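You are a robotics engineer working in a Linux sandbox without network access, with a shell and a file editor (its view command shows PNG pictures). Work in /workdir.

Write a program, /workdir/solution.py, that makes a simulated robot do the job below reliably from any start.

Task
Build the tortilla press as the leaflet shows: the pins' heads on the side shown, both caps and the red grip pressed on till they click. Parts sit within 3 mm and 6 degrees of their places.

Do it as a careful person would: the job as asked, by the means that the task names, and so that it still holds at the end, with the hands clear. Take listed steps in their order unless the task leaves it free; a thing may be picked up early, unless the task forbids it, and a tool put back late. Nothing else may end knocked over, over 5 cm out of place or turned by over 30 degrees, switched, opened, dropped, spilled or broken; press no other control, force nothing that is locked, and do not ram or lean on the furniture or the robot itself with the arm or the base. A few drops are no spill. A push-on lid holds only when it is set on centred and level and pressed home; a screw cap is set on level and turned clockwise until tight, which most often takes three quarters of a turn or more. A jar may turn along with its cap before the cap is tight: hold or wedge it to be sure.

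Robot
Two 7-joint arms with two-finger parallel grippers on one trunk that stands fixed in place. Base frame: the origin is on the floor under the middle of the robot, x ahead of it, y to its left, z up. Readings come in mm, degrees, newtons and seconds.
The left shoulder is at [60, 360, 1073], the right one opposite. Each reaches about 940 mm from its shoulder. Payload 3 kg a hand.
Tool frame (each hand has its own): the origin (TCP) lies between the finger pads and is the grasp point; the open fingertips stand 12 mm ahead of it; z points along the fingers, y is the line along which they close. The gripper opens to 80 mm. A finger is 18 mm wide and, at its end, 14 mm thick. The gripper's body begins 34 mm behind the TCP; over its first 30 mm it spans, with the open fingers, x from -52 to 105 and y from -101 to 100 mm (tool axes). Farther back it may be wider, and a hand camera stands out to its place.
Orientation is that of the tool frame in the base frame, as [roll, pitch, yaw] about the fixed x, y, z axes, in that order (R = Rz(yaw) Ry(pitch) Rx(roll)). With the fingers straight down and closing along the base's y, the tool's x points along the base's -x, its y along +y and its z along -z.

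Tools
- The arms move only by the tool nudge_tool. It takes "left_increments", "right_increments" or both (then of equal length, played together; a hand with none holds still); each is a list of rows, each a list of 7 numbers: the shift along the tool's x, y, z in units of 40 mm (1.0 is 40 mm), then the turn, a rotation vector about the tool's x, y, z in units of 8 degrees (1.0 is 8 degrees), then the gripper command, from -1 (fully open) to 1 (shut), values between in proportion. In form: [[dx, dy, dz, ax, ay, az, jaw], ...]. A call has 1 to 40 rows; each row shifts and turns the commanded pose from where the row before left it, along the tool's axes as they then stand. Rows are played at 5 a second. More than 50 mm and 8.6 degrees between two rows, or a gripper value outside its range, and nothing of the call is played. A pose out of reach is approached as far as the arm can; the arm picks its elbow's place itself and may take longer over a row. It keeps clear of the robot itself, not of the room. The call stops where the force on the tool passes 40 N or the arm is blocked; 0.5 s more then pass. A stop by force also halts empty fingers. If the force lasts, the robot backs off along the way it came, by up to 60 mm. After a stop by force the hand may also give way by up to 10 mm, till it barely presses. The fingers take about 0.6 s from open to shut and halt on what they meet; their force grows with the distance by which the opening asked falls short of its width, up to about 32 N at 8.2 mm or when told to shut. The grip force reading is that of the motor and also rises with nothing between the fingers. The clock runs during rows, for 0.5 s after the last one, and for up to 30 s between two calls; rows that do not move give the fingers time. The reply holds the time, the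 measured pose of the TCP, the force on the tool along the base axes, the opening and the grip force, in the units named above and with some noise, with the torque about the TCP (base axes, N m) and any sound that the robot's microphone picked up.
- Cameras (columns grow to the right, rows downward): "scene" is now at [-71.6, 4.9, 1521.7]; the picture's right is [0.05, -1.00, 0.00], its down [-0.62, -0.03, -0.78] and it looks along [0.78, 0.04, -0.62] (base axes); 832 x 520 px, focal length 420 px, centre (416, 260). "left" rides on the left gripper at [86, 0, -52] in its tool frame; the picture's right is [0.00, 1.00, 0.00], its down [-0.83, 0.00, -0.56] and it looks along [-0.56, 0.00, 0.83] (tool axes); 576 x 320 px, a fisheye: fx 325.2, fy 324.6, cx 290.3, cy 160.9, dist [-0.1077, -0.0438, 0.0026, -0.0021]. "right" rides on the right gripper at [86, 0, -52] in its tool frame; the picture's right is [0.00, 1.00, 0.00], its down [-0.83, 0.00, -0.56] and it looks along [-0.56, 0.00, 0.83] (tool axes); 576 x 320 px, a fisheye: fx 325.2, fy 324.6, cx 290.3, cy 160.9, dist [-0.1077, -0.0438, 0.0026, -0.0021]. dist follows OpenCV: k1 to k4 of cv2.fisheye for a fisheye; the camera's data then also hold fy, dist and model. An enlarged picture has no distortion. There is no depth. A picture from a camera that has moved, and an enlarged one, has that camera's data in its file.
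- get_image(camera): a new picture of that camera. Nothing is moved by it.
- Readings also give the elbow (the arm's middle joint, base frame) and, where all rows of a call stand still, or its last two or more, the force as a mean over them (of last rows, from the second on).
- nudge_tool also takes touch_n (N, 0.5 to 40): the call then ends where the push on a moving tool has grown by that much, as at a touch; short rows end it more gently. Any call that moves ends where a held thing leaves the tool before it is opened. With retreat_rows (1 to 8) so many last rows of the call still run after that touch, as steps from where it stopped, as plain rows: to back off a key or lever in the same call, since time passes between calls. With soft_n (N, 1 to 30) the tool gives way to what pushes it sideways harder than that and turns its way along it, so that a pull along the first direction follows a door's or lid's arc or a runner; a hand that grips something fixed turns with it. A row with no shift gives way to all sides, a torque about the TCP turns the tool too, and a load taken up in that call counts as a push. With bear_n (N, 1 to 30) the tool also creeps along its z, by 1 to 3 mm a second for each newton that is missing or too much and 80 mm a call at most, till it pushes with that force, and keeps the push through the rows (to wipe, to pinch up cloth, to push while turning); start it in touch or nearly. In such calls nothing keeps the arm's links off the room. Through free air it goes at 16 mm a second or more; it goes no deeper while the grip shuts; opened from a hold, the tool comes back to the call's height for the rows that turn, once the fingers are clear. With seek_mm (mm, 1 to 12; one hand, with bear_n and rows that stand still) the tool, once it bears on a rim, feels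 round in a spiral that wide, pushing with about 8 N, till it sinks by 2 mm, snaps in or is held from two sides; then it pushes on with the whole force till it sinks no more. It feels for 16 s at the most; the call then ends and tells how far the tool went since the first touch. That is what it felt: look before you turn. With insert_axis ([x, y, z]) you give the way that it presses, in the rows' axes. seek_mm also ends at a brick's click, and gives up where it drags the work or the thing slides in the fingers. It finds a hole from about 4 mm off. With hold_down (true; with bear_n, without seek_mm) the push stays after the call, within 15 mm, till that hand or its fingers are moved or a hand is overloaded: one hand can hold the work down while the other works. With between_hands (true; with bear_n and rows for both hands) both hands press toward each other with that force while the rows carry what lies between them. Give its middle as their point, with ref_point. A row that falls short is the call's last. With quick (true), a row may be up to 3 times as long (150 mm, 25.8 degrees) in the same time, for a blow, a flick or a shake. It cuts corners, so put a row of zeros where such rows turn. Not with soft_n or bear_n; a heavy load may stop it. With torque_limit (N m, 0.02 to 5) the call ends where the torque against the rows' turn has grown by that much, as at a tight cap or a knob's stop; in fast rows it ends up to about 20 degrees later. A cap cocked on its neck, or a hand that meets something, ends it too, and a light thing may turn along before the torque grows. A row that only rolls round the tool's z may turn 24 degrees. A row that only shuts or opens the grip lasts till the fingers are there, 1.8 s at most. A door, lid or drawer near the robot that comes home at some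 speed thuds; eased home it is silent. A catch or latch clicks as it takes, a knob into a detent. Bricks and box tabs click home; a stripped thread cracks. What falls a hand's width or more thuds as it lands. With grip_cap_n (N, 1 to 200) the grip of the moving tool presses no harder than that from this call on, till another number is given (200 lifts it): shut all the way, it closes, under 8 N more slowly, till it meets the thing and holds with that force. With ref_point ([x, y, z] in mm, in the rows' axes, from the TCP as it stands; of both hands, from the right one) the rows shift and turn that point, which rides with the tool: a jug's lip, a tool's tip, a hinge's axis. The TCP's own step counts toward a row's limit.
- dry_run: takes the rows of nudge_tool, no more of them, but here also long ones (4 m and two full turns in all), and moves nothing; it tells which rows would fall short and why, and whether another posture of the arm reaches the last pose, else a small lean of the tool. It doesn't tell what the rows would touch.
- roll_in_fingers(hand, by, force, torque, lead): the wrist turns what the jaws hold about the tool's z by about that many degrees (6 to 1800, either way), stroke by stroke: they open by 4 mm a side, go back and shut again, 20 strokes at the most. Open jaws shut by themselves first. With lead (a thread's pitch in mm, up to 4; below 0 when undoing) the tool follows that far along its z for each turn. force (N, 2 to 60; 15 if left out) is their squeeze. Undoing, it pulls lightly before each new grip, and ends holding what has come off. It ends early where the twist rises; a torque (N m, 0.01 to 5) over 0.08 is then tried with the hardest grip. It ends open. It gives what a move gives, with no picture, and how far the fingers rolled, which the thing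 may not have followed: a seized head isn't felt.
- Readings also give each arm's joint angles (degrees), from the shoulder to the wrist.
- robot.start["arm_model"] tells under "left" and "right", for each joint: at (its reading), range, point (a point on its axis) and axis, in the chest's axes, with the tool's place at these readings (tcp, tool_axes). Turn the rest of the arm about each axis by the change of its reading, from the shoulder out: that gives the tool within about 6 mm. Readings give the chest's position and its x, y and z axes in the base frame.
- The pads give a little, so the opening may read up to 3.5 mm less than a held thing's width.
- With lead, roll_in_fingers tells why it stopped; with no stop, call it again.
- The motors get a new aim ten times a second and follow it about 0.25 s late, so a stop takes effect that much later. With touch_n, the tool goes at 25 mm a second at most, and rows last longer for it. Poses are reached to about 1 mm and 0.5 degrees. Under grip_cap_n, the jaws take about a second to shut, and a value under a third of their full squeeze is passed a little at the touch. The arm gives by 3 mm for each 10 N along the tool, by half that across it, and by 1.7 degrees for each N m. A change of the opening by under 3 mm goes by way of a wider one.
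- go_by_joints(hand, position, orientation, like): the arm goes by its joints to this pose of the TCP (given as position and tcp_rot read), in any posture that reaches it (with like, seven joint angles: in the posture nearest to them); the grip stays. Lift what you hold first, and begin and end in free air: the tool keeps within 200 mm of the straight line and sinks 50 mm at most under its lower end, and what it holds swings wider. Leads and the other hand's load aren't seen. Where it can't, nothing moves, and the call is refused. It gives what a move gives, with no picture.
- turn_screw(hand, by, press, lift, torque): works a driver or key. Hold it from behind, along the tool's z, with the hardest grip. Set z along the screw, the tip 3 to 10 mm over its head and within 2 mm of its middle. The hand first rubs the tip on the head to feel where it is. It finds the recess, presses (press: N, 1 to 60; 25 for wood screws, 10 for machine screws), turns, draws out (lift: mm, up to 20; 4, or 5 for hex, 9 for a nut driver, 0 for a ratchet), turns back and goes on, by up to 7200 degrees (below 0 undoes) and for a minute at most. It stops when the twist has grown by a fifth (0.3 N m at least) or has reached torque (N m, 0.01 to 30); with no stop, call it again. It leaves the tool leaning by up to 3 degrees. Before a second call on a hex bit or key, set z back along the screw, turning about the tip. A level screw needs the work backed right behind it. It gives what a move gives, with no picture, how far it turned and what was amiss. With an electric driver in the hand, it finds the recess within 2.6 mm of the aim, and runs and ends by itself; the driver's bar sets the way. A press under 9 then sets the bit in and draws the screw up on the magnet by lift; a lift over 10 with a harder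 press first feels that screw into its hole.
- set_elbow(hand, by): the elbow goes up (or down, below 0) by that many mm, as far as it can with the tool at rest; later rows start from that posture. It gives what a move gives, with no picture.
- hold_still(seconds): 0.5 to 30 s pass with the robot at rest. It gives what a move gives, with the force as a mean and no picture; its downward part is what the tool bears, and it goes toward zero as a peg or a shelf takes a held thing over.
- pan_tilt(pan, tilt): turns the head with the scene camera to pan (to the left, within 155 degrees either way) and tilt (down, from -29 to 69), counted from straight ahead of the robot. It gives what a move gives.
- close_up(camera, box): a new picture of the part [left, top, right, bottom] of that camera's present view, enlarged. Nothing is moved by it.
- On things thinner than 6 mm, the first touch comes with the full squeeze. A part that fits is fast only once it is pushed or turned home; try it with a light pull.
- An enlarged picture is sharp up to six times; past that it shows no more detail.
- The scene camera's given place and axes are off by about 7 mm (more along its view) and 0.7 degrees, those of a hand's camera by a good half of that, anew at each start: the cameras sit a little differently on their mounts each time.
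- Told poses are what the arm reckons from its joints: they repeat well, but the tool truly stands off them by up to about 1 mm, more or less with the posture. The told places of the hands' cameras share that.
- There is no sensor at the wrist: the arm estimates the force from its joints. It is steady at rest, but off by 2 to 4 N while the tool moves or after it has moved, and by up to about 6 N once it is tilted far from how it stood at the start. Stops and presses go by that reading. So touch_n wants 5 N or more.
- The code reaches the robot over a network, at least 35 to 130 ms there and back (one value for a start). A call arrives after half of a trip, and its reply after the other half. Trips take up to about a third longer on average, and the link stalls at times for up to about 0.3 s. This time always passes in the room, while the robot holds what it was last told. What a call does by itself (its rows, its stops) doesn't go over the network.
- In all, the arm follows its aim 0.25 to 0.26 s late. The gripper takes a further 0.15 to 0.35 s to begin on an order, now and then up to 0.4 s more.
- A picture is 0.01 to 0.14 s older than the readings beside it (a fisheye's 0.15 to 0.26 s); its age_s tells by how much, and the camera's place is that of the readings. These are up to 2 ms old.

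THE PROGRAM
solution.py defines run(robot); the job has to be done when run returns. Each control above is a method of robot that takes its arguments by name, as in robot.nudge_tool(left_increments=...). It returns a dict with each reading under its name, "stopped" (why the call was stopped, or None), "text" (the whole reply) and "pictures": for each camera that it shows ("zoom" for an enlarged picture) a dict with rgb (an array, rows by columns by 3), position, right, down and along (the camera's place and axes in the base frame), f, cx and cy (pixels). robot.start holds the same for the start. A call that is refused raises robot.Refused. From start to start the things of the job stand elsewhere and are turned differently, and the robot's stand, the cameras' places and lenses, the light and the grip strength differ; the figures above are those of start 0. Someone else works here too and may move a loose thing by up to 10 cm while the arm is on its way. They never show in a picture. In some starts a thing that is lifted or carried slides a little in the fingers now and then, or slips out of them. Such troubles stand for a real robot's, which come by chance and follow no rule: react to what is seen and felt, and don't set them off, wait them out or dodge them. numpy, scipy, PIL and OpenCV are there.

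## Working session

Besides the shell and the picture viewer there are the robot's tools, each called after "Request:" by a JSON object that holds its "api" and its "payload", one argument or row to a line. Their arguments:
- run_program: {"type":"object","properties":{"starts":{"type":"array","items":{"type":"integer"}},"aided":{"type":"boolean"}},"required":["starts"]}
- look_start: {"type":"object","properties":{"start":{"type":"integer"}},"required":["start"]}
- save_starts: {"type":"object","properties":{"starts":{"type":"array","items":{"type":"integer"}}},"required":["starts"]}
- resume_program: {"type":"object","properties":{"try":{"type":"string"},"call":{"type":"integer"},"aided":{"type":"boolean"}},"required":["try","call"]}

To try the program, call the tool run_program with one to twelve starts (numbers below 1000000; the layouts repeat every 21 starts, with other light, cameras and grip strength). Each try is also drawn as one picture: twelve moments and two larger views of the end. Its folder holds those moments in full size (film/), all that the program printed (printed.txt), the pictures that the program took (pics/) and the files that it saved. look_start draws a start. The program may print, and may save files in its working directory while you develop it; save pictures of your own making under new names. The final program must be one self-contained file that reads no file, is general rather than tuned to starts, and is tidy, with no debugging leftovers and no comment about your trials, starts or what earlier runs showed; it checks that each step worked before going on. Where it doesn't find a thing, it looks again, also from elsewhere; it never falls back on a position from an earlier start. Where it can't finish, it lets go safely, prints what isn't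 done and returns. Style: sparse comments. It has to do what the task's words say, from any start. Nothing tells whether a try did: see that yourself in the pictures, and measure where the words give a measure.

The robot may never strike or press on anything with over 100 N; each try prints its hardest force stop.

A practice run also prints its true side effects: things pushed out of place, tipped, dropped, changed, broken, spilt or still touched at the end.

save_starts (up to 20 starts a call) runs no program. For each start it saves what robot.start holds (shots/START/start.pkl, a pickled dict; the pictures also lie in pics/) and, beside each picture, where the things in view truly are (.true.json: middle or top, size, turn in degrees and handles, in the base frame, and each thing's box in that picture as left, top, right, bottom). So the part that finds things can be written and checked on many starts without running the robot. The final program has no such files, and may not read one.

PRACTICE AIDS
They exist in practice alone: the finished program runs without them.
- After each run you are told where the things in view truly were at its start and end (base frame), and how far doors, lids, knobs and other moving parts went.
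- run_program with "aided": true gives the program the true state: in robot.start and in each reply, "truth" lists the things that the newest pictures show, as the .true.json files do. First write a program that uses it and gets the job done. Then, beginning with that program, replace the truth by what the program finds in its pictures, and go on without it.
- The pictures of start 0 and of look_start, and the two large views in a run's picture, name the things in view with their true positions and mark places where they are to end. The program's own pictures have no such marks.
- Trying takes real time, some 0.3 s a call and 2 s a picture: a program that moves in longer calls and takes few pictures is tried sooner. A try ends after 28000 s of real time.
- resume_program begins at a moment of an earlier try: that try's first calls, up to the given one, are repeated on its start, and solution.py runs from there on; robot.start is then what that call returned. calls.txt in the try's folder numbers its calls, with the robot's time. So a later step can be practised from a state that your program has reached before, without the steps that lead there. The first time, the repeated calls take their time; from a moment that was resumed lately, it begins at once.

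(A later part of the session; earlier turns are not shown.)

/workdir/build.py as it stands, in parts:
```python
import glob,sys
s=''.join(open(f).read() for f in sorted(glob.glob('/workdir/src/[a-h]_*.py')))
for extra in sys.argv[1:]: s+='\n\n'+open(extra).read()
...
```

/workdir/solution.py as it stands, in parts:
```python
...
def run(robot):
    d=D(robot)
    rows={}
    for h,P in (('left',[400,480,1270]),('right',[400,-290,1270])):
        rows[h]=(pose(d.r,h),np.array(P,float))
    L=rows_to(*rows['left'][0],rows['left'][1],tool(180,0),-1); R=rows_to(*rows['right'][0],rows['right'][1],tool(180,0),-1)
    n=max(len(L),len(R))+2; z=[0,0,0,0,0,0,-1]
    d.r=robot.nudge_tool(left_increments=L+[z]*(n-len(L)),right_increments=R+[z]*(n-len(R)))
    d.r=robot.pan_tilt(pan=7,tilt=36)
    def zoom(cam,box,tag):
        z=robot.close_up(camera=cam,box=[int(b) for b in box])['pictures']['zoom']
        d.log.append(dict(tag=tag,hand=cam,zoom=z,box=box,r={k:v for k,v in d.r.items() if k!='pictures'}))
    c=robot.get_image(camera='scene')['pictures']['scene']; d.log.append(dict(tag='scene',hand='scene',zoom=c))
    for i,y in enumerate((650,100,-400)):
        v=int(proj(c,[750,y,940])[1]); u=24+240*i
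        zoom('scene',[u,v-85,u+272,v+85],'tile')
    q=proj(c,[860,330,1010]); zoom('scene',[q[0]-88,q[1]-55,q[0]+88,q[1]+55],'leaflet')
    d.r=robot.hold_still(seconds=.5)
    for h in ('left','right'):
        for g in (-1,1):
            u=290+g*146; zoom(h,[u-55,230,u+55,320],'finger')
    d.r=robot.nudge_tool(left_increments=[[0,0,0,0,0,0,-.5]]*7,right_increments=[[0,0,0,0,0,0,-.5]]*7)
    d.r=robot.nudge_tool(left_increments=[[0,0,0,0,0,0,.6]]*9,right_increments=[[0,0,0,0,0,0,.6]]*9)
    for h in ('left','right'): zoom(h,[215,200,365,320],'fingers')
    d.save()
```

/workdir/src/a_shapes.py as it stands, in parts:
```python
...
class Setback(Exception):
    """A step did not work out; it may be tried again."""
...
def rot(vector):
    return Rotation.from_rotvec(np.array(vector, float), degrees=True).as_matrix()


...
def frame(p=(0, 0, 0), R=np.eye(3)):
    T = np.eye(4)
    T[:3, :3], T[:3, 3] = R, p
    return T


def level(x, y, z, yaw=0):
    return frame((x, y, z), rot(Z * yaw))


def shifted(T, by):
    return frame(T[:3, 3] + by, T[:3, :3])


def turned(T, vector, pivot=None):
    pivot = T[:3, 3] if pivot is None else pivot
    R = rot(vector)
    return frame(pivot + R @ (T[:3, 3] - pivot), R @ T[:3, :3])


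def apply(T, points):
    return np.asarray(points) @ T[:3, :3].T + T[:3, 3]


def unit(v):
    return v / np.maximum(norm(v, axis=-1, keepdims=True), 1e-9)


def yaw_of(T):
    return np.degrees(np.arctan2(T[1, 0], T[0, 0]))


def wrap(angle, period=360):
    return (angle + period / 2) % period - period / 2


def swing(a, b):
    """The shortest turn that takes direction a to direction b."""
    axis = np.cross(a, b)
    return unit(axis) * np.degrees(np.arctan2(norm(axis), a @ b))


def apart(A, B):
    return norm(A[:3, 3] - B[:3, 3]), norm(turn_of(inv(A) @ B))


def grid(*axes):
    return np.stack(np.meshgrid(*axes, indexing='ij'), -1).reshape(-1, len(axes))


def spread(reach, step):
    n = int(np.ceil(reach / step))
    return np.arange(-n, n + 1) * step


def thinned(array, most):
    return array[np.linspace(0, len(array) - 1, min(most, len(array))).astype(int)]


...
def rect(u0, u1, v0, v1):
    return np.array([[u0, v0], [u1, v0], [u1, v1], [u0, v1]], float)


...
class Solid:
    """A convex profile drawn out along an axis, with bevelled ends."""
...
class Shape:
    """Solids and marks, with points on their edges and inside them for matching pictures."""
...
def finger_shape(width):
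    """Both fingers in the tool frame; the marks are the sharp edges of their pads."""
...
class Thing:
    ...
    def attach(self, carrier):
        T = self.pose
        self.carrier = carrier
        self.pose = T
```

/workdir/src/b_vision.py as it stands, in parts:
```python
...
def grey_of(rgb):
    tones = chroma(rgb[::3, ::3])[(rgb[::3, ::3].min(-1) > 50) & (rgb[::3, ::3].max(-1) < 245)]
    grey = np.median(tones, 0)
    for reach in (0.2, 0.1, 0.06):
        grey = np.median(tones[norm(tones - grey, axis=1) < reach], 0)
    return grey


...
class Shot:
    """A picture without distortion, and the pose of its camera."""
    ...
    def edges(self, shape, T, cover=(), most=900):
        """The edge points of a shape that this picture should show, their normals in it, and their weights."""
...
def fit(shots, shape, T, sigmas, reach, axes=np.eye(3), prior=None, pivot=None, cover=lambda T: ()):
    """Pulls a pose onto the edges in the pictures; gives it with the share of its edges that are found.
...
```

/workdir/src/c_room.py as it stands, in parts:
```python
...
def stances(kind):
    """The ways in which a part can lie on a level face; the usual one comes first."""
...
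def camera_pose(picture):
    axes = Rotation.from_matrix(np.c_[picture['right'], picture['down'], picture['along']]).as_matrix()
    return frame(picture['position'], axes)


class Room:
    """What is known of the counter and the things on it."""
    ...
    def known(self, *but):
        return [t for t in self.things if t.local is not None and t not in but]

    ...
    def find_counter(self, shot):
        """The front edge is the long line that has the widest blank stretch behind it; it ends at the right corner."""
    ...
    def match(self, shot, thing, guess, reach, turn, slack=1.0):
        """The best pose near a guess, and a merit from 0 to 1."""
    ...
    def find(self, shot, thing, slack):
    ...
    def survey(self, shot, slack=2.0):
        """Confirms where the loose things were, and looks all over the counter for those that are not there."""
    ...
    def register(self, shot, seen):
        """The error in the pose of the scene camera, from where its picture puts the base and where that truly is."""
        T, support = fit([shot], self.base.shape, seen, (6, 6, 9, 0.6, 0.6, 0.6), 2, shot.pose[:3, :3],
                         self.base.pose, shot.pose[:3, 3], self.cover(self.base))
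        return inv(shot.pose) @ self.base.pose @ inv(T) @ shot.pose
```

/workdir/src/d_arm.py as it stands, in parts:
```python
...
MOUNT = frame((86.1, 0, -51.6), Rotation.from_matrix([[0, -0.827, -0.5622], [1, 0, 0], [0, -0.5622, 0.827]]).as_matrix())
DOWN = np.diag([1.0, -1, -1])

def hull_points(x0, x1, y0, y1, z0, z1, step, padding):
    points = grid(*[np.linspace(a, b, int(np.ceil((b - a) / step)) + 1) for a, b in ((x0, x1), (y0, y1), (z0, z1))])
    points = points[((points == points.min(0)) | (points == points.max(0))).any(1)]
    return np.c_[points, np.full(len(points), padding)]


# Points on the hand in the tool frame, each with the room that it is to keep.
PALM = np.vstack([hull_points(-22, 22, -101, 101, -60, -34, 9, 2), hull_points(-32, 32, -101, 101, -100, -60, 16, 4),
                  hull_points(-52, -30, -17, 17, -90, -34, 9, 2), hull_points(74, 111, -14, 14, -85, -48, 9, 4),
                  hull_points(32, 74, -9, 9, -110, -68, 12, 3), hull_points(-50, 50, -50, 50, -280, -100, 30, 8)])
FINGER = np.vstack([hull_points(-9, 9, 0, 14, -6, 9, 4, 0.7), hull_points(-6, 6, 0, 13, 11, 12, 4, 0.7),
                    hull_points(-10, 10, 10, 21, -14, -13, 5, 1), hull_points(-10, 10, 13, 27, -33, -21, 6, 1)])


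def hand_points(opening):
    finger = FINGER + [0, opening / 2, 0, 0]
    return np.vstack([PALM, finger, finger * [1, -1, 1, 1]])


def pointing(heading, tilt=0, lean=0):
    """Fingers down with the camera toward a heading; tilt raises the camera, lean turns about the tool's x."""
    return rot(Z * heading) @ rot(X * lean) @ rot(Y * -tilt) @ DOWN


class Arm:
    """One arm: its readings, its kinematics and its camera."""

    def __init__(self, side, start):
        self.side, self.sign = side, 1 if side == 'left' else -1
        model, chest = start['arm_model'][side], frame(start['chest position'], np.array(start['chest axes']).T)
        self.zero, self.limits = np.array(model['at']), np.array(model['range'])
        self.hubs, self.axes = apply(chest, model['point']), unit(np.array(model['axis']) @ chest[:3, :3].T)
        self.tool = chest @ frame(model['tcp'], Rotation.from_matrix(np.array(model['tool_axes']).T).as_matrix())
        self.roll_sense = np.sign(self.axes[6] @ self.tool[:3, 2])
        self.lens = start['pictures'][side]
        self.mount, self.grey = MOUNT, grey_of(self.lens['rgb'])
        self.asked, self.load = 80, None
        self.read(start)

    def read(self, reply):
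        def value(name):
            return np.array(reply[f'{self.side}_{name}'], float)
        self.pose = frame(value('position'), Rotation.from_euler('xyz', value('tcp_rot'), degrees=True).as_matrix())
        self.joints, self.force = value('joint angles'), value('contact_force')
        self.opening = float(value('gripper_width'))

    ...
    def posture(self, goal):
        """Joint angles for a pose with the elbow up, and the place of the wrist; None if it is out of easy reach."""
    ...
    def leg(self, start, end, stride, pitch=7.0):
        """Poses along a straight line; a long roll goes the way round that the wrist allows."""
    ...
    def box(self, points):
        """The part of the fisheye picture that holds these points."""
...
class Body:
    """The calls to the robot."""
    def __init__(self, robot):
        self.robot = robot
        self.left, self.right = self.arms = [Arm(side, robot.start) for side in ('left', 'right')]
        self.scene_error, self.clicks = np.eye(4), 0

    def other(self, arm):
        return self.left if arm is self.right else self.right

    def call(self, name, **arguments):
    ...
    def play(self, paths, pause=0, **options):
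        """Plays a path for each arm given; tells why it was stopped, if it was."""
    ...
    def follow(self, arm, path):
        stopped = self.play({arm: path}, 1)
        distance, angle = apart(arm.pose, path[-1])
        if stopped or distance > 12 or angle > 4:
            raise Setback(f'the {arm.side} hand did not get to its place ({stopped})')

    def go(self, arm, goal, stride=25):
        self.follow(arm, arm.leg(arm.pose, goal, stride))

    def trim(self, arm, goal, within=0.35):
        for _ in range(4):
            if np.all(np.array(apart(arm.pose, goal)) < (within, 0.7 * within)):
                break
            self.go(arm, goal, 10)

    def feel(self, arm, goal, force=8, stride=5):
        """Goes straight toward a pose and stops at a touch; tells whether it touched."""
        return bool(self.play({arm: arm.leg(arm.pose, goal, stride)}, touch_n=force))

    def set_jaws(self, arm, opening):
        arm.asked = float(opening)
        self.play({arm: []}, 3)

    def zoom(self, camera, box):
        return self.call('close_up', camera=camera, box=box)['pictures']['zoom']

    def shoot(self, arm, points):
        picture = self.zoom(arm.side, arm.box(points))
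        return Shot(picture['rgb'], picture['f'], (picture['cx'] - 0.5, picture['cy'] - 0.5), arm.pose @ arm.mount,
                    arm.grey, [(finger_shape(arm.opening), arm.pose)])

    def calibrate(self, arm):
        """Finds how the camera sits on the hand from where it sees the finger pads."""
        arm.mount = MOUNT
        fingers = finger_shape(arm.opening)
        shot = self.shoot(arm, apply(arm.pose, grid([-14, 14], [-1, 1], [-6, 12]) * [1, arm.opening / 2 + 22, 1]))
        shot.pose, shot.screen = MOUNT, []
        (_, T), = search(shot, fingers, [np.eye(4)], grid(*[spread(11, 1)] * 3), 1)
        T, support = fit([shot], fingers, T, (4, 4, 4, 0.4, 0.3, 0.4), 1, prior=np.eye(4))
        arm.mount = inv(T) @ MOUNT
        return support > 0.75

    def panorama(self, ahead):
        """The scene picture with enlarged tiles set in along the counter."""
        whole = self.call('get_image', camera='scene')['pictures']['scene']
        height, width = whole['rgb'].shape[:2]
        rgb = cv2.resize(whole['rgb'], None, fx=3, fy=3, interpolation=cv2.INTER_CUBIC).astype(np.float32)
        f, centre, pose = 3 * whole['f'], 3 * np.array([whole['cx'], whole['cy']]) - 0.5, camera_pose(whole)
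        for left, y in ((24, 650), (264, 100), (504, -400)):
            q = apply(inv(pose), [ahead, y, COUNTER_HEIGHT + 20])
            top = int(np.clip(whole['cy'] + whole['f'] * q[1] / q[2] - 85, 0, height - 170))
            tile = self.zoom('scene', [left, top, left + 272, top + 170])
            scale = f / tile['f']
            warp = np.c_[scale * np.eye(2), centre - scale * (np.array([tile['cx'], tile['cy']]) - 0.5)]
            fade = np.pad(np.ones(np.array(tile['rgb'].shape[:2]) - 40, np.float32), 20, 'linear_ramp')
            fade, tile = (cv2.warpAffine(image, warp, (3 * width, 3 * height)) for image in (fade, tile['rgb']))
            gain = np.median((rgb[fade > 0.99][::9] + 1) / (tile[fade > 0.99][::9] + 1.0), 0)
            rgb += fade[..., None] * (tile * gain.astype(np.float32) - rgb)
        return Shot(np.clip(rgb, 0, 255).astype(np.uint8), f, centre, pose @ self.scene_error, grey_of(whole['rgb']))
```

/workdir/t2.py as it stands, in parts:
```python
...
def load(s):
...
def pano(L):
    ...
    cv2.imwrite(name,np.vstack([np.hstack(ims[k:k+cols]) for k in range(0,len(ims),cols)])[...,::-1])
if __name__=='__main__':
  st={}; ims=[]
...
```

```bash
cd /workdir; for r in runs/00[2-6]*; do echo == $r; tail -12 $r/printed.txt | cut -c1-330; done; grep -l -i drag runs/*/solution.py
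```

```text
== runs/002_start1
== runs/003_start0
head pan, tilt: [3.1, 38.4] dict_keys(['stopped', 'text', 't', 'left_position', 'left_tcp_rot', 'left_contact_force', 'left_moment', 'left_gripper_width', 'left_grip_force', 'left_joint angles', 'left_elbow', 'right_position', 'right_tcp_rot', 'right_contact_force', 'right_moment', 'right_gripper_width', 'right_grip_force', 'rig
taken
[{'name': 'press base', 'centre': [703.0, -32.0, 970.0], 'size': [252.0, 170.0, 110.0], 'yaw': 178.0, 'tilt': 0, 'foot_top_z': [915.0, 1025.0]}, {'name': 'top plate', 'centre': [627.0, 227.0, 940.0], 'size': [208.0, 170.0, 50.0], 'yaw': -2.0, 'tilt': 0, 'foot_top_z': [915.0, 965.0]}, {'name': 'pressure block', 'centre': [666.0, 
Traceback (most recent call last):
  File "solution.py", line 26, in run
    b=L[0]['box']
      ~^^^
IndexError: list index out of range
== runs/003_start1
head pan, tilt: [-0.8, 38.1] dict_keys(['stopped', 'text', 't', 'left_position', 'left_tcp_rot', 'left_contact_force', 'left_moment', 'left_gripper_width', 'left_grip_force', 'left_joint angles', 'left_elbow', 'right_position', 'right_tcp_rot', 'right_contact_force', 'right_moment', 'right_gripper_width', 'right_grip_force', 'ri
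taken
[{'name': 'press base', 'centre': [746.0, -76.0, 970.0], 'size': [252.0, 170.0, 110.0], 'yaw': 4.0, 'tilt': 0, 'foot_top_z': [915.0, 1025.0]}, {'name': 'top plate', 'centre': [650.0, 199.0, 940.0], 'size': [208.0, 170.0, 50.0], 'yaw': 79.0, 'tilt': 0, 'foot_top_z': [915.0, 965.0]}, {'name': 'pressure block', 'centre': [659.0, 39
Traceback (most recent call last):
  File "solution.py", line 26, in run
    b=L[0]['box']
      ~^^^
IndexError: list index out of range
== runs/004_start0
3.71 times; it has an f, cx and cy of its own {'position': array([ -71.7,    4.9, 1521.7]), 'right': array([ 0.0538, -0.9985,  0.    ]), 'down': array([-0.6196, -0.0334, -0.7842]), 'along': array([ 0.7831,  0.0422, -0.6205]), 'f': 1559.2, 'cx': 809.7, 'cy': 601.7, 'age_s': 0.138, 'rgb': (520, 832, 3)}
6.50 times; it has an f, cx and cy of its own {'position': array([ -71.6,    4.9, 1521.7]), 'right': array([ 0.0537, -0.9986,  0.    ]), 'down': array([-0.6196, -0.0333, -0.7842]), 'along': array([ 0.7831,  0.0422, -0.6205]), 'f': 2728.5, 'cx': 1400.8, 'cy': 1053.0, 'age_s': 0.115, 'rgb': (520, 832, 3)}
6.50 times; it has an f, cx and cy of its own {'position': array([ -71.7,    5. , 1521.7]), 'right': array([ 5.380e-02, -9.986e-01,  1.000e-04]), 'down': array([-0.6196, -0.0334, -0.7842]), 'along': array([ 0.7831,  0.0421, -0.6205]), 'f': 2728.5, 'cx': 809.2, 'cy': 1053.0, 'age_s': 0.115, 'rgb': (520, 832, 3)}
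6.50 times; it has an f, cx and cy of its own {'position': array([ -71.6,    4.9, 1521.7]), 'right': array([ 0.0537, -0.9986,  0.    ]), 'down': array([-0.6196, -0.0333, -0.7842]), 'along': array([ 0.7831,  0.0422, -0.6205]), 'f': 2728.5, 'cx': 1400.8, 'cy': 663.0, 'age_s': 0.136, 'rgb': (520, 832, 3)}
6.50 times; it has an f, cx and cy of its own {'position': array([ -71.6,    4.9, 1521.7]), 'right': array([ 0.0537, -0.9986,  0.    ]), 'down': array([-0.6196, -0.0333, -0.7842]), 'along': array([ 0.7831,  0.0421, -0.6205]), 'f': 2728.5, 'cx': 809.2, 'cy': 663.0, 'age_s': 0.113, 'rgb': (520, 832, 3)}
== runs/004_start1
3.74 times; it has an f, cx and cy of its own {'position': array([-7.1300e+01, -1.4000e+00,  1.5221e+03]), 'right': array([-0.014 , -0.9999,  0.    ]), 'down': array([-0.6171,  0.0086, -0.7869]), 'along': array([ 0.7868, -0.011 , -0.6171]), 'f': 1536.4, 'cx': 855.6, 'cy': 583.6, 'age_s': 0.09, 'rgb': (520, 832, 3)}
6.58 times; it has an f, cx and cy of its own {'position': array([-7.1300e+01, -1.4000e+00,  1.5221e+03]), 'right': array([-0.014 , -0.9999,  0.    ]), 'down': array([-0.6171,  0.0087, -0.7868]), 'along': array([ 0.7868, -0.011 , -0.6172]), 'f': 2703.3, 'cx': 1492.2, 'cy': 1026.8, 'age_s': 0.077, 'rgb': (520, 832, 3)}
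6.58 times; it has an f, cx and cy of its own {'position': array([-7.1400e+01, -1.3000e+00,  1.5221e+03]), 'right': array([-0.014 , -0.9999,  0.    ]), 'down': array([-0.6171,  0.0086, -0.7869]), 'along': array([ 0.7868, -0.0111, -0.6171]), 'f': 2703.3, 'cx': 889.9, 'cy': 1026.8, 'age_s': 0.074, 'rgb': (520, 832, 3)}
6.50 times; it has an f, cx and cy of its own {'position': array([-7.1300e+01, -1.4000e+00,  1.5221e+03]), 'right': array([-0.0141, -0.9999,  0.    ]), 'down': array([-0.6171,  0.0087, -0.7868]), 'along': array([ 0.7868, -0.011 , -0.6172]), 'f': 2669.5, 'cx': 1478.8, 'cy': 630.5, 'age_s': 0.094, 'rgb': (520, 832, 3)}
6.50 times; it has an f, cx and cy of its own {'position': array([-7.1300e+01, -1.3000e+00,  1.5221e+03]), 'right': array([-0.0141, -0.9999,  0.    ]), 'down': array([-0.6171,  0.0087, -0.7869]), 'along': array([ 0.7868, -0.0111, -0.6171]), 'f': 2669.5, 'cx': 884.0, 'cy': 630.5, 'age_s': 0.091, 'rgb': (520, 832, 3)}
== runs/005_start0
right err [ 0.8  0.7 -0.8] [0.3 0.2 0.4] None [6.5, 18.7, 31.8, 90.7, -18.3, 80.0, -48.0]
post [137, 68, 447, 240] 1.58 times; it has an f, cx and cy of its own (576, 576, 3) {'position': array([ 598.4, -113.4, 1171.2]), 'right': array([-1.    ,  0.0022, -0.0044]), 'down': array([2.000e-04, 9.125e-01, 4.091e-01]), 'along': array([ 0.0049,  0.4091, -0.9125]), 'f': 512.9, 'cx': 283.8, 'cy': 301.7, 'age_s': 0.192} full 
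right err [-37.5   6.8  -0.6] [ 0.   1.8 -1.8] None [17.5, 58.7, 22.7, 22.7, -21.1, 101.0, -55.8]
lug [127, 97, 346, 219] 2.33 times; it has an f, cx and cy of its own (576, 576, 3) {'position': array([ 751.2, -151.1, 1161.4]), 'right': array([-9.900e-01,  1.411e-01, -6.000e-04]), 'down': array([0.1188, 0.8359, 0.5359]), 'along': array([ 0.0761,  0.5305, -0.8443]), 'f': 756.4, 'cx': 442.2, 'cy': 296.1, 'age_s': 0.202} full a
right err [-0.4 -0.4 -1.2] [-0.1  0.2  0.1] None [-2.0, 35.0, 6.0, 72.5, -3.4, 72.9, 4.0]
pins [126, 73, 450, 253] 1.49 times; it has an f, cx and cy of its own (576, 576, 3) {'position': array([ 700.3, -331.5, 1093.8]), 'right': array([-0.0019,  1.    ,  0.001 ]), 'down': array([0.8288, 0.001 , 0.5595]), 'along': array([ 0.5595,  0.0019, -0.8288]), 'f': 484.5, 'cx': 293.2, 'cy': 283.8, 'age_s': 0.181} full along [ 0
right err [0.6 0.8 0.1] [ 0.1  0.2 -0.5] None [-4.4, 43.5, 14.8, 58.7, -20.6, 80.5, -80.2]
pins [130, 70, 451, 249] 1.51 times; it has an f, cx and cy of its own (576, 576, 3) {'position': array([ 813.8, -412.9, 1112.8]), 'right': array([-1.    , -0.007 , -0.0012]), 'down': array([-0.0069,  0.9138,  0.4064]), 'along': array([-0.0017,  0.4064, -0.9138]), 'f': 491.3, 'cx': 287.4, 'cy': 290.5, 'age_s': 0.179} full along 
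right err [-1.   0.4  0.4] [-0.2 -0.3  0.4] None [-8.8, -13.5, 14.3, 147.3, 4.0, 30.5, 2.8]
cap [205, 116, 368, 206] 3.40 times; it has an f, cx and cy of its own (576, 576, 3) {'position': array([ 443.4, -317.5, 1041. ]), 'right': array([-0.    ,  1.    ,  0.0037]), 'down': array([ 0.6513, -0.0029,  0.7588]), 'along': array([ 0.7588,  0.0024, -0.6513]), 'f': 1107.2, 'cx': 302.1, 'cy': 287.6, 'age_s': 0.177} full along
right err [ 0.5  0.8 -0. ] [-0.1 -0.4 -0.2] None [1.2, 9.6, 2.0, 112.6, 2.0, 67.9, -167.9]
cap [211, 116, 374, 207] 3.40 times; it has an f, cx and cy of its own (576, 576, 3) {'position': array([ 704.8, -338.8, 1051.6]), 'right': array([-0.1691, -0.9856,  0.0022]), 'down': array([-0.7024,  0.1221,  0.7012]), 'along': array([-0.6915,  0.1171, -0.7129]), 'f': 1107.2, 'cx': 279.6, 'cy': 285.6, 'age_s': 0.196} full along
== runs/006_start0
right err [-0.2 -0.2  0.4] [-0.3 -0.2  0.4] None [-1.4, 6.6, 3.7, 105.2, 4.2, 82.4, 16.7]
right err [-0.1 -0.6 -0.3] [-0.   0.3 -0.3] None [-1.2, 11.8, 3.7, 113.0, 4.1, 69.9, 15.4]
cap [227, 126, 352, 196] 4.51 times 1467
right err [ 0.   0.5 -0.3] [ 0.2 -0.1  0.1] None [0.8, 0.4, 5.7, 121.3, -0.3, 58.2, 6.7]
80.0 0.0
finger [115, 195, 461, 320] 1.19 times 388
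52.0 0.1
finger [115, 195, 461, 320] 1.19 times 388
20.0 0.1
finger [115, 195, 461, 320] 1.19 times 388
0.0 24.5
finger [115, 195, 461, 320] 1.19 times 388
runs/008_start1/solution.pytail: cannot open 'runs/002_start1/printed.txt' for reading: No such file or directory
```

```bash
cd /workdir; cat runs/008_start1/printed.txt | cut -c1-300 | tail -40; sed -n '/^def run/,$p' runs/008_start1/solution.py; cat runs/008_start1/calls.txt | head -20
```

```text
right err [-0.4  0.7  0.6] [-0.  -0.1  0. ] None [11.1, 49.9, -28.4, 43.6, 21.2, 90.5, -8.2]
right err [ 0.2 -0.8 -1.4] [-0.2 -0.1 -0.1] None [35.0, 14.2, -38.6, 110.8, 18.5, 30.9, -14.3]
right err [-0.1 -0.3  0.8] [0.  0.1 0.1] None [32.0, 18.6, -34.7, 113.6, 24.0, 24.5, -18.2]
rest [183, 102, 398, 221] 2.50 times 814
right err [ 0.   0.9 -0.8] [ 0.1  0.1 -0.1] None [34.5, 14.0, -38.0, 110.7, 17.0, 31.2, -12.9]
right err [-2.5  2.1  1. ] [1.1 0.1 1.5] None [-9.9, 56.5, -16.0, 31.5, 38.2, 95.1, -94.7]
right err [0.8 3.  6.5] [-0.2 -0.2  0.1] stopped in row 2 (right hand): the arm was blocked; the commanded pose is now the measured one [-8.3, 55.4, -15.8, 40.3, 37.9, 89.6, -99.5]
rest [184, 92, 398, 211] 2.50 times 814
right err [0.2 0.8 0.9] [ 0.2 -0.2  0.2] None [14.0, -37.5, -2.6, 127.3, -1.8, 90.1, 12.2]
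right err [-0.8 -1.6 -1. ] [0.1 0.4 0.2] None [19.8, 16.2, 6.4, 97.2, -1.9, 67.1, 22.9]
right err [ 0.   1.  -1.2] [ 0.2 -0.1 -0.3] None [20.1, 21.1, 6.3, 103.9, -3.0, 55.2, 23.3]
t: 117.0
left_position: [399.1, 599.2, 1250.7]
left_tcp_rot: [179.8, 0.1, -179.8]
left_contact_force: [-0.2, 0.8, -0.6]
left_mean force: [-0.35, 0.77, -0.57]
left_moment: [-0.14, 0.08, 0.01]
left_gripper_width: 80.0
left_grip_force: 0.0
left_joint angles: [-26.4, -25.7, -6.7, 118.3, -3.0, 87.1, -32.1]
left_elbow: [-1.0, 341.0, 1393.0]
right_position: [637.3, -83.1, 979.9]
right_tcp_rot: [-179.8, 0.1, -175.7]
right_contact_force: [0.1, -1.1, 0.3]
right_mean force: [-0.16, -1.1, 0.12]
right_moment: [0.04, 0.04, 0.17]
right_gripper_width: 66.0
right_grip_force: 27.2
right_joint angles: [20.0, 21.0, 6.3, 103.9, -3.0, 55.1, 23.3]
right_elbow: [235.0, -286.9, 1338.1]
right joints allow a turn about the tool's z of: [100.0, -260.0]
chest position: [0.0, -0.1, 1073.1]
chest axes: [[1.0, 0.0, 0.0], [0.0, 1.0, 0.0], [0.0, 0.0, 1.0]]
head pan, tilt: [-0.8, 38.1]
stops so far: 1
[611.4, -85.7, 980.2] [7.4, 1.4, -0.1] [-0.57, 0.07, 0.35] None
[584.9, -87.8, 980.3] [6.9, -1.4, -0.1] [0.82, 0.06, 0.4] None
[556.9, -89.7, 980.9] [10.1, 0.6, 0.4] [-0.31, 0.24, 0.21] None
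[528.7, -91.7, 981.3] [8.5, 0.0, 3.3] [0.15, -0.02, 0.43] None
right err [-2.1  0.2 -1.8] [-0.1  0.2  0. ] None [21.3, -2.1, 8.6, 119.9, 0.3, 61.9, 25.6]
def run(robot):
    d=D(robot)
    T={}
    for t in robot.start['truth']: T.setdefault(t['name'].split()[-1],[]).append(t)
    B=np.array(T['base'][0]['centre']); yaw=T['base'][0]['yaw']
    def zoom(cam,box,tag,h=None):
        z=robot.close_up(camera=cam,box=[int(b) for b in box])['pictures']['zoom']
        d.log.append(dict(tag=tag,hand=cam,zoom=z,pose=pose(d.r,h or (cam if cam!='scene' else 'left')),w=d.r[(cam if cam!='scene' else 'left')+'_gripper_width']))
    # hand outline seen by the other hand
    d.go('left',[600,230,1130],tool(270,0)); d.go('right',*view([600,200,1170],180,-55,330))
    robot.hold_still(seconds=.5); zoom('right',[170,60,410,260],'hand','left')
    d.go('right',[500,-300,1200],tool(180,0))
    for h,P in (('left',[600,560,1100]),('right',[560,-330,1100])):
        d.go(h,P,tool(180,0))
        for j in (-1,-0.3,0.4):
            d.jaw[h]=j; d.r=robot.nudge_tool(**{h+'_increments':[[0,0,0,0,0,0,j]]*6}); w=d.r[h+'_gripper_width']/2+7
            for g in (-1,1):
                u=290+g*w*3.1; zoom(h,[u-55,230,u+55,320],'finger')
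        d.jaw[h]=-1
    def v(h,X,phi,pitch,dist,rad,tag):
        p,R=view(X,phi,pitch,dist); p0,R0=pose(d.r,h)
        if p[2]<1090 or p0[2]<1090:
            d.go(h,[p0[0],p0[1],max(p0[2],1090)],R0); d.go(h,[p[0],p[1],max(p[2],1090)],R)
        d.go(h,p,R); d.shot(h,X,rad,tag)
    K=np.array(T['block'][0]['centre']); PL=np.array(T['plate'][0]['centre'])
    for a in ((180,15,190),(110,-15,190),(230,-15,190)): v('left',K,*a,26,'block')
    for a in ((180,10,330),(90,-10,300)): v('left',PL,*a,75,'plate')
    d.go('left',[400,600,1250],tool(180,0))
    G=np.array(T['grip'][0]['centre'])
    for a in ((270,0,200),(180,-20,200),(340,-15,200)): v('right',G,*a,30,'grip')
    P=np.array(T['pin'][0]['centre'])*.5+np.array(T['pin'][1]['centre'])*.5
    for a in ((180,0,200),(180,-28,230),(260,-25,230)): v('right',P,*a,42,'rest')
    d.go('right',[400,-300,1250],tool(180,0))
    robot.hold_still(seconds=.5); zoom('right',[0,0,300,320],'room')
    c=robot.get_image(camera='scene')['pictures']['scene']; d.log.append(dict(tag='scene',hand='scene',zoom=c))
    q=proj(c,[850,B[1]+335,1030]); zoom('scene',[q[0]-130,q[1]-85,q[0]+130,q[1]+85],'leaflet')
    # drag the base by its near pair
    u=np.array([np.cos(np.radians(yaw)),np.sin(np.radians(yaw)),0]); g=B-109*u; g[2]=915+66
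    R=tool(180+yaw,0)
    d.go('right',g+[0,0,90],R); d.go('right',g,R)
    d.jaw['right']=1; d.r=robot.nudge_tool(right_increments=[[0,0,0,0,0,0,1]]*5); print(d.r['text'])
    for i in range(4):
        d.r=robot.nudge_tool(right_increments=[[.1,0,0,0,0,0,1]]*7); print(d.r['right_position'],d.r['right_contact_force'],d.r['right_moment'],d.r['stopped'])
    d.jaw['right']=-1; d.r=robot.nudge_tool(right_increments=[[0,0,0,0,0,0,-1]]*5)
    p,R=pose(d.r,'right'); d.go('right',p+[0,0,100],R)
    d.save()
1 3.0 s nudge_tool
2 6.4 s nudge_tool
3 7.5 s hold_still
4 7.6 s close_up
5 10.6 s nudge_tool
6 13.7 s nudge_tool
7 15.5 s nudge_tool
8 15.6 s close_up
9 15.7 s close_up
10 17.9 s nudge_tool
11 18.0 s close_up
12 18.1 s close_up
13 20.3 s nudge_tool
14 20.4 s close_up
15 20.6 s close_up
16 21.9 s nudge_tool
17 23.7 s nudge_tool
18 23.8 s close_up
19 23.9 s close_up
20 26.2 s nudge_tool
```

```bash
cd /workdir; python3 - <<'E'
from t2 import *
import glob
for r in ('005_start0','006_start0'):
    L=pickle.load(open(f'runs/{r}/log.pkl','rb')); print(r,[(i,l.get('tag')) for i,l in enumerate(L)])
L,tr=load(4); im=L[4]['zoom']['rgb']
a=cv2.resize(im[225:345,85:275],None,fx=5,fy=5,interpolation=cv2.INTER_CUBIC); b=cv2.resize(im[240:360,390:480],None,fx=5,fy=5,interpolation=cv2.INTER_CUBIC)
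cv2.imwrite('pics/a.png',np.hstack([a,b])[...,::-1])
E
```

```text
005_start0 [(0, 'base'), (1, 'base'), (2, 'post'), (3, 'lug'), (4, 'pins'), (5, 'pins'), (6, 'cap'), (7, 'cap')]
006_start0 [(0, 'plate'), (1, 'plate'), (2, 'plate'), (3, 'plate'), (4, 'plate'), (5, 'plate'), (6, 'block'), (7, 'block'), (8, 'block'), (9, 'base'), (10, 'base'), (11, 'base'), (12, 'base'), (13, 'base'), (14, 'base'), (15, 'base'), (16, 'lever'), (17, 'lever'), (18, 'lever'), (19, 'lever'), (20, 'grip'), (21, 'grip'), (22, 'grip'), (23, 'pin'), (24, 'pin'), (25, 'pin'), (26, 'cap'), (27, 'cap'), (28, 'finger'), (29, 'finger'), (30, 'finger'), (31, 'finger')]
```

View /workdir/pics/a.png

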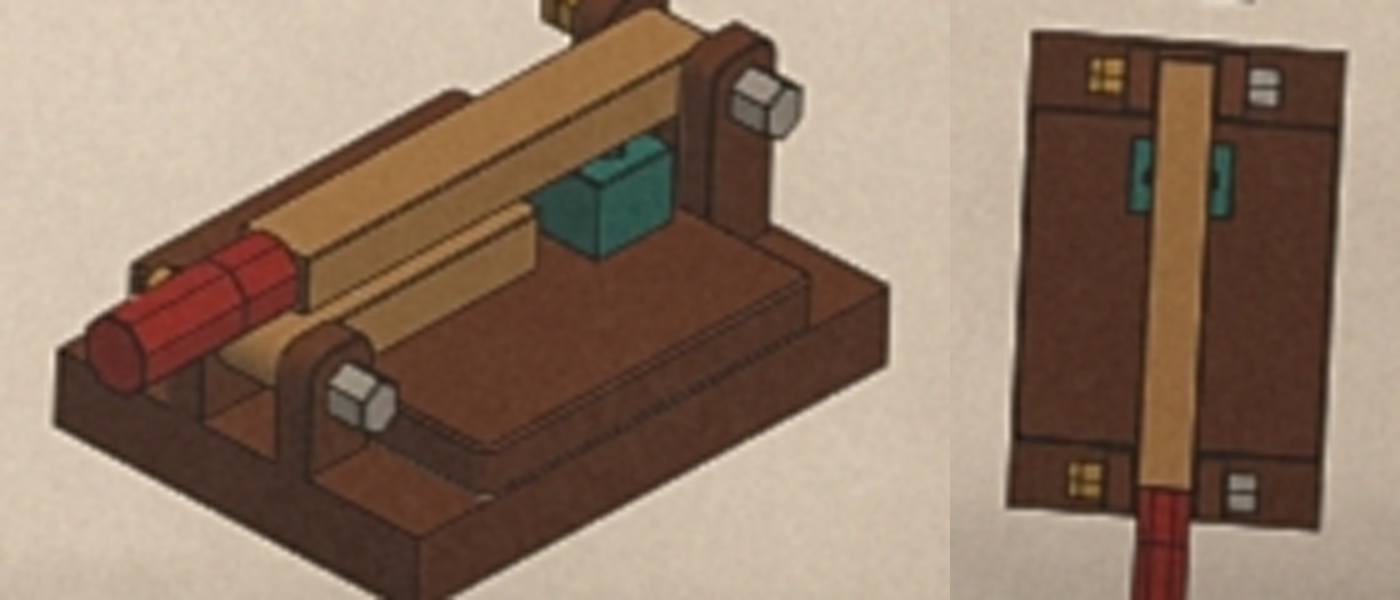

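```bash
cd /workdir; python3 - <<'E'
import re
p='src/d_arm.py'; s=open(p).read()
old=s[s.index('def hull_points'):s.index('def hand_points')]
new='''def hull_points(x0, x1, y0, y1, z0, z1, step, padding):
    points = grid(*[np.linspace(a, b, int(np.ceil((b - a) / step)) + 1) for a, b in ((x0, x1), (y0, y1), (z0, z1))])
    points = points[((points == points.min(0)) | (points == points.max(0))).any(1)]
    return np.c_[points, np.full(len(points), padding)]


# Boxes round the hand in the tool frame, each with a spacing for points on it and the room that these are to keep.
HAND_BOXES = [(-22, 22, -101, 101, -60, -34, 9, 2), (-32, 32, -101, 101, -100, -60, 16, 4),
              (-52, -30, -17, 17, -90, -34, 9, 2), (74, 111, -14, 14, -85, -48, 9, 4),
              (32, 74, -9, 9, -110, -68, 12, 3), (-50, 50, -50, 50, -280, -100, 30, 8)]
FINGER_BOXES = [(-9, 9, 0, 14, -6, 9, 4, 0.7), (-6, 6, 0, 13, 11, 12, 4, 0.7),
                (-10, 10, 10, 21, -14, -13, 5, 1), (-10, 10, 13, 27, -33, -21, 6, 1)]
PALM, FINGER = (np.vstack([hull_points(*box) for box in boxes]) for boxes in (HAND_BOXES, FINGER_BOXES))
HAND = Shape([Solid(rect(*box[:4]), 2, *box[4:6]) for box in HAND_BOXES], step=50)


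'''
s=s.replace(old,new)
s=s.replace('''tilt raises the camera, lean turns about the tool's x."""
    return rot(Z * heading) @ rot(X * lean) @ rot(Y * -tilt) @ DOWN''','''tilt lowers the camera, lean turns about the heading."""
    return rot(Z * heading) @ rot(X * lean) @ rot(Y * tilt) @ DOWN''')
s=s.replace('''        self.scene_error, self.clicks = np.eye(4), 0
''','''        self.scene, self.scene_error, self.clicks = robot.start['pictures']['scene'], np.eye(4), 0
''')
s=s.replace('''        whole = self.call('get_image', camera='scene')['pictures']['scene']
''','''        self.scene = whole = self.call('get_image', camera='scene')['pictures']['scene']
''')
s=s.replace('''    def calibrate(self, arm):''','''    def shoot_scene(self, points):
        whole, size = self.scene, np.array(self.scene['rgb'].shape[1::-1])
        q = apply(inv(camera_pose(whole) @ self.scene_error), points)
        pixels = whole['f'] * q[:, :2] / q[:, 2:] + [whole['cx'], whole['cy']]
        half = size * np.clip(((np.ptp(pixels, axis=0) + 8) / size).max(), 1 / 6, 1) / 2
        middle = np.clip((pixels.min(0) + pixels.max(0)) / 2, half, size - half)
        picture = self.zoom('scene', [int(v) for v in np.r_[middle - half, middle + half]])
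        hands = [(shape, arm.pose) for arm in self.arms for shape in (HAND, finger_shape(arm.opening))]
        return Shot(picture['rgb'], picture['f'], (picture['cx'] - 0.5, picture['cy'] - 0.5),
                    camera_pose(picture) @ self.scene_error, grey_of(whole['rgb']), hands)

    def calibrate(self, arm):''')
open(p,'w').write(s)
E
cat > src/e_plan.py <<'E'


# ---------------------------------------------------------------- choosing grasps and ways

# Where a part may be held: the point, the axis that the fingers close along (None: any, for round parts), the width.
HOLDS = {
    'plate': [((7, 0, 30.5), Y, 32)],
    'block': [((0, 0, 0), Y, 56), ((0, 0, 0), X, 40), ((0, 0, 0), Z, 30)],
    'lever': [((-5, 0, 0), Y, 32), ((-35, 0, 0), Y, 32), ((30, 0, 0), Y, 32), ((0, 0, 0), Z, 22)],
    'grip': [((-5, 0, 0), None, 28)],
    'cap': [((-3, 0, 0), None, 22)],
    'pin': [((-42.5, 0, 0), None, 22), ((-10, 0, 0), None, 8), ((4, 0, 0), None, 8), ((36, 0, 0), None, 8)],
}
EDGE_UP = frame(R=rot(X * 30))
# In the leaflet's order: where each part belongs on the base, the way that it goes in, and from how far.
SEATS = {
    'plate': (frame((-17.9, 0, 32.6)), -Z, 86),
    'low pin': (level(-109.2, -2.7, 62.6, 90) @ EDGE_UP, Y, 84),
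    'low cap': (level(-109.2, 43.6, 62.3, -90) @ EDGE_UP, -Y, 18),
    'block': (frame((53.8, 0, 67.8)), -Z, 20),
    'lever': (frame((-10.8, 0, 94)), -Z, 34),
    'high pin': (level(105.2, -2.7, 94, 90) @ EDGE_UP, Y, 84),
    'high cap': (level(105.2, 43.6, 93.7, -90) @ EDGE_UP, -Y, 18),
    'grip': (frame((-152.3, 0, 94)), X, 35),
}
FLIPS = {'block': [rot(Z * 180), rot(X * 180), rot(Y * 180)], 'lever': [rot(X * 180)]}


def backed(T, distance):
    return T @ frame((0, 0, -distance))


class Grasp:
    def __init__(self, tool, thing, width):
        self.tool, self.width = tool, width
        self.held = inv(tool) @ thing.pose
        self.opening = min(width + (16 if width > 10 else 10), 80)
        self.back = 140 if thing.shape.radius > 100 else 75


class Planner:
    def __init__(self, room):
        self.room = room

    def gap(self, points, ignore=()):
        """The least room left between padded points and the counter, the walls and the things."""
        room, p, padding = self.room, points[:, :3], points[:, 3]
        free = np.minimum(np.maximum(p[:, 2] - room.top, room.front - 10 - p[:, 0]), room.front + 495 - p[:, 0])
        free = np.minimum(free, np.maximum(p[:, 1] - (room.right - 52), room.front - 220 - p[:, 0]))
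        for thing in room.known(*ignore):
            T = thing.pose
            near = norm(p - apply(T, thing.shape.centre), axis=1) < thing.shape.radius + 40
            if near.any():
                distance = thing.shape.distance(apply(inv(T), p[near])) - (10 if thing is room.leaflet else 0)
                free[near] = np.minimum(free[near], distance)
        return (free - padding).min()

    def hand_gap(self, tool, opening, load=None, ignore=()):
        points = hand_points(opening)
        if load is not None:
            points = np.vstack([points, np.c_[apply(load.local, load.shape.skin), np.zeros(len(load.shape.skin))]])
        return self.gap(np.c_[apply(tool, points[:, :3]), points[:, 3]], [load, *ignore])

    def reaches(self, arm, *poses):
        """Whether the arm gets to these poses, clear of the other arm's corner and of what stands to the right."""
        for T in poses:
            found = arm.sign * T[1, 3] > arm.sign * PARKING[-arm.sign][1, 3] + 130 and arm.posture(T)
            if not found or (found[1][1] < self.room.right + 40 and found[1][0] > self.room.front - 300):
                return False
        return True

    def fits(self, arm, tool, openings, ignore=()):
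        return self.reaches(arm, tool) and all(self.hand_gap(tool, o, ignore=ignore) > 0 for o in openings)

    def viewpoint(self, arm, point, distance):
        for tilt, heading in itertools.product((0, 12, 24), (180, 150, 210, 120, 240)):
            R = pointing(heading, tilt)
            tool = frame(point - R @ apply(MOUNT, Z * distance), R)
            if self.reaches(arm, tool) and self.hand_gap(tool, 80) > 25:
                return tool
        return None

    def grasps(self, thing):
        """Ways to take a thing as it lies, the plainest first; each comes as a list of ever shallower grasps."""
        T, options = thing.pose, []
        liked = {'pin': 12, 'cap': 12}.get(thing.kind, 0)
        for rank, (point, axis, width) in enumerate(HOLDS[thing.kind]):
            if axis is not None:
                closings = [T[:3, :3] @ axis] if abs(T[2, :3] @ axis) < 0.3 else []
            elif abs(T[2, 0]) < 0.5:
                closings = [unit(np.cross(Z, T[:3, 0]))]
            else:
                closings = [T[:3, :3] @ rot(X * a) @ Z for a in (0, 60, 120)]
            rises = (2, 3.5, 5, 6.5) + (() if axis is None else (9, 11))
            for closing, side, tilt, lean in itertools.product(
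                    closings, (1, -1), (0, 6, -6, 12, -12, 18, -18, 25, 33, 42),
                    (0, 8, -8, 15, -15, 22, -22) if width < 10 else (0,)):
                heading = np.degrees(np.arctan2(-side * closing[0], side * closing[1]))
                facing = rot(Z * heading)[:, 0] @ T[:3, 0] > 0
                cost = (30 if width < 10 else 8) * min(rank, 1) + rank + abs(tilt - liked) / 3 + abs(lean) / 2 + 3 * facing
                options.append((cost, apply(T, point), width, rises, heading, tilt, lean))
        for _, point, width, rises, heading, tilt, lean in sorted(options, key=lambda o: o[0]):
            R, up = pointing(heading, tilt, lean), -pointing(heading, 0, lean)[:, 2]
            yield [Grasp(frame(point + rise * up, R), thing, width) for rise in rises]

    def grasp(self, arm, thing, usable):
        """The plainest grasp that is free, in reach and good for what comes next."""
        if norm(thing.pose[:3, 3] - arm.hubs[0]) > 950:
            return None
        for depths in self.grasps(thing):
            if self.reaches(arm, depths[0].tool, backed(depths[0].tool, depths[0].back)):
                free = (g for g in depths
                        if all(self.hand_gap(backed(g.tool, d), g.opening) > 0 for d in (0, 12, 30, 60)))
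                if grasp := next(filter(usable, itertools.islice(free, 2)), None):
                    return grasp
        return None

    def seating(self, arm, thing, held, width, seat, on=None):
        """The pose of the hand when what it holds is home, or None if it can't bring it there."""
        home, way, distance = SEATS[seat]
        base = self.room.base.pose if on is None else on
        home, way = base @ home, base[:3, :3] @ way
        if period := thing.shape.period:
            tool = home @ inv(held)
            sideways = np.cross(Z, home[:3, 0])
            away = np.sign(sideways[0]) if thing.kind != 'grip' else 1
            lean = away * np.degrees(np.arctan2(tool[:3, 2] @ sideways, -tool[2, 2]))
            liked = 0 if thing.kind == 'grip' else 15
            leans = [liked + wrap(lean - liked, period), liked, liked + 10, liked - 10]
            tools = [turned(tool, home[:3, 0] * away * (a - lean), home[:3, 3]) for a in leans]
        else:
            tools = [home @ frame(R=flip) @ inv(held) for flip in [np.eye(3)] + FLIPS.get(thing.kind, [])]
        spare = 3 if thing.kind == 'pin' else 0
        for tool in tools:
            if (tool[2, 2] < -0.5 and self.fits(arm, shifted(tool, -way * spare), (width, width + 9), [thing])
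                    and self.fits(arm, shifted(tool, -way * distance), (width,), [thing])):
                return tool
        return None

    def places(self, thing, near):
        """Free poses for a thing on the counter, those near a point first."""
        room, stance = self.room, stances(thing.kind)[0]
        spots = grid(room.front + np.arange(35, 240, 25), np.arange(-400, 600, 25))
        for x, y in sorted(spots, key=lambda spot: norm(spot - near[:2])):
            for yaw in (0, -45, -90, 45, 90, 135, -135, 180):
                T = level(x, y, room.top, yaw) @ stance
                points = apply(T, thing.shape.skin)
                if points[:, 0].min() > room.front + 22 and points[:, 1].min() > room.right + 30 and all(
                        t.shape.distance(apply(inv(t.pose), points)).min() > 24 for t in room.known(thing)):
                    yield T

    def setting_down(self, arm, thing, held, width, place):
        """The pose of the hand that leaves a thing in a place, on whichever face is down now; or None."""
        rolls = np.arange(0, 360, thing.shape.period or 360)
        flips = [rot(X * a) for a in rolls] + FLIPS.get(thing.kind, [])
        tools = sorted((place @ frame(R=flip) @ inv(held) for flip in flips), key=lambda T: T[2, 2])
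        return next((T for T in tools[:2] if T[2, 2] < -0.7 and self.reaches(arm, backed(T, 50))
                     and self.fits(arm, shifted(T, Z), (width, width + 9), [thing])), None)

    def relay(self, giver, taker, thing, usable):
        """A grasp for one hand, and a place to leave the thing in, from where a hand gets a usable grasp."""
        first, home = self.grasp(giver, thing, bool), thing.pose
        if first is None:
            return None
        middle = np.array([self.room.front, -250 if giver is taker else 0])
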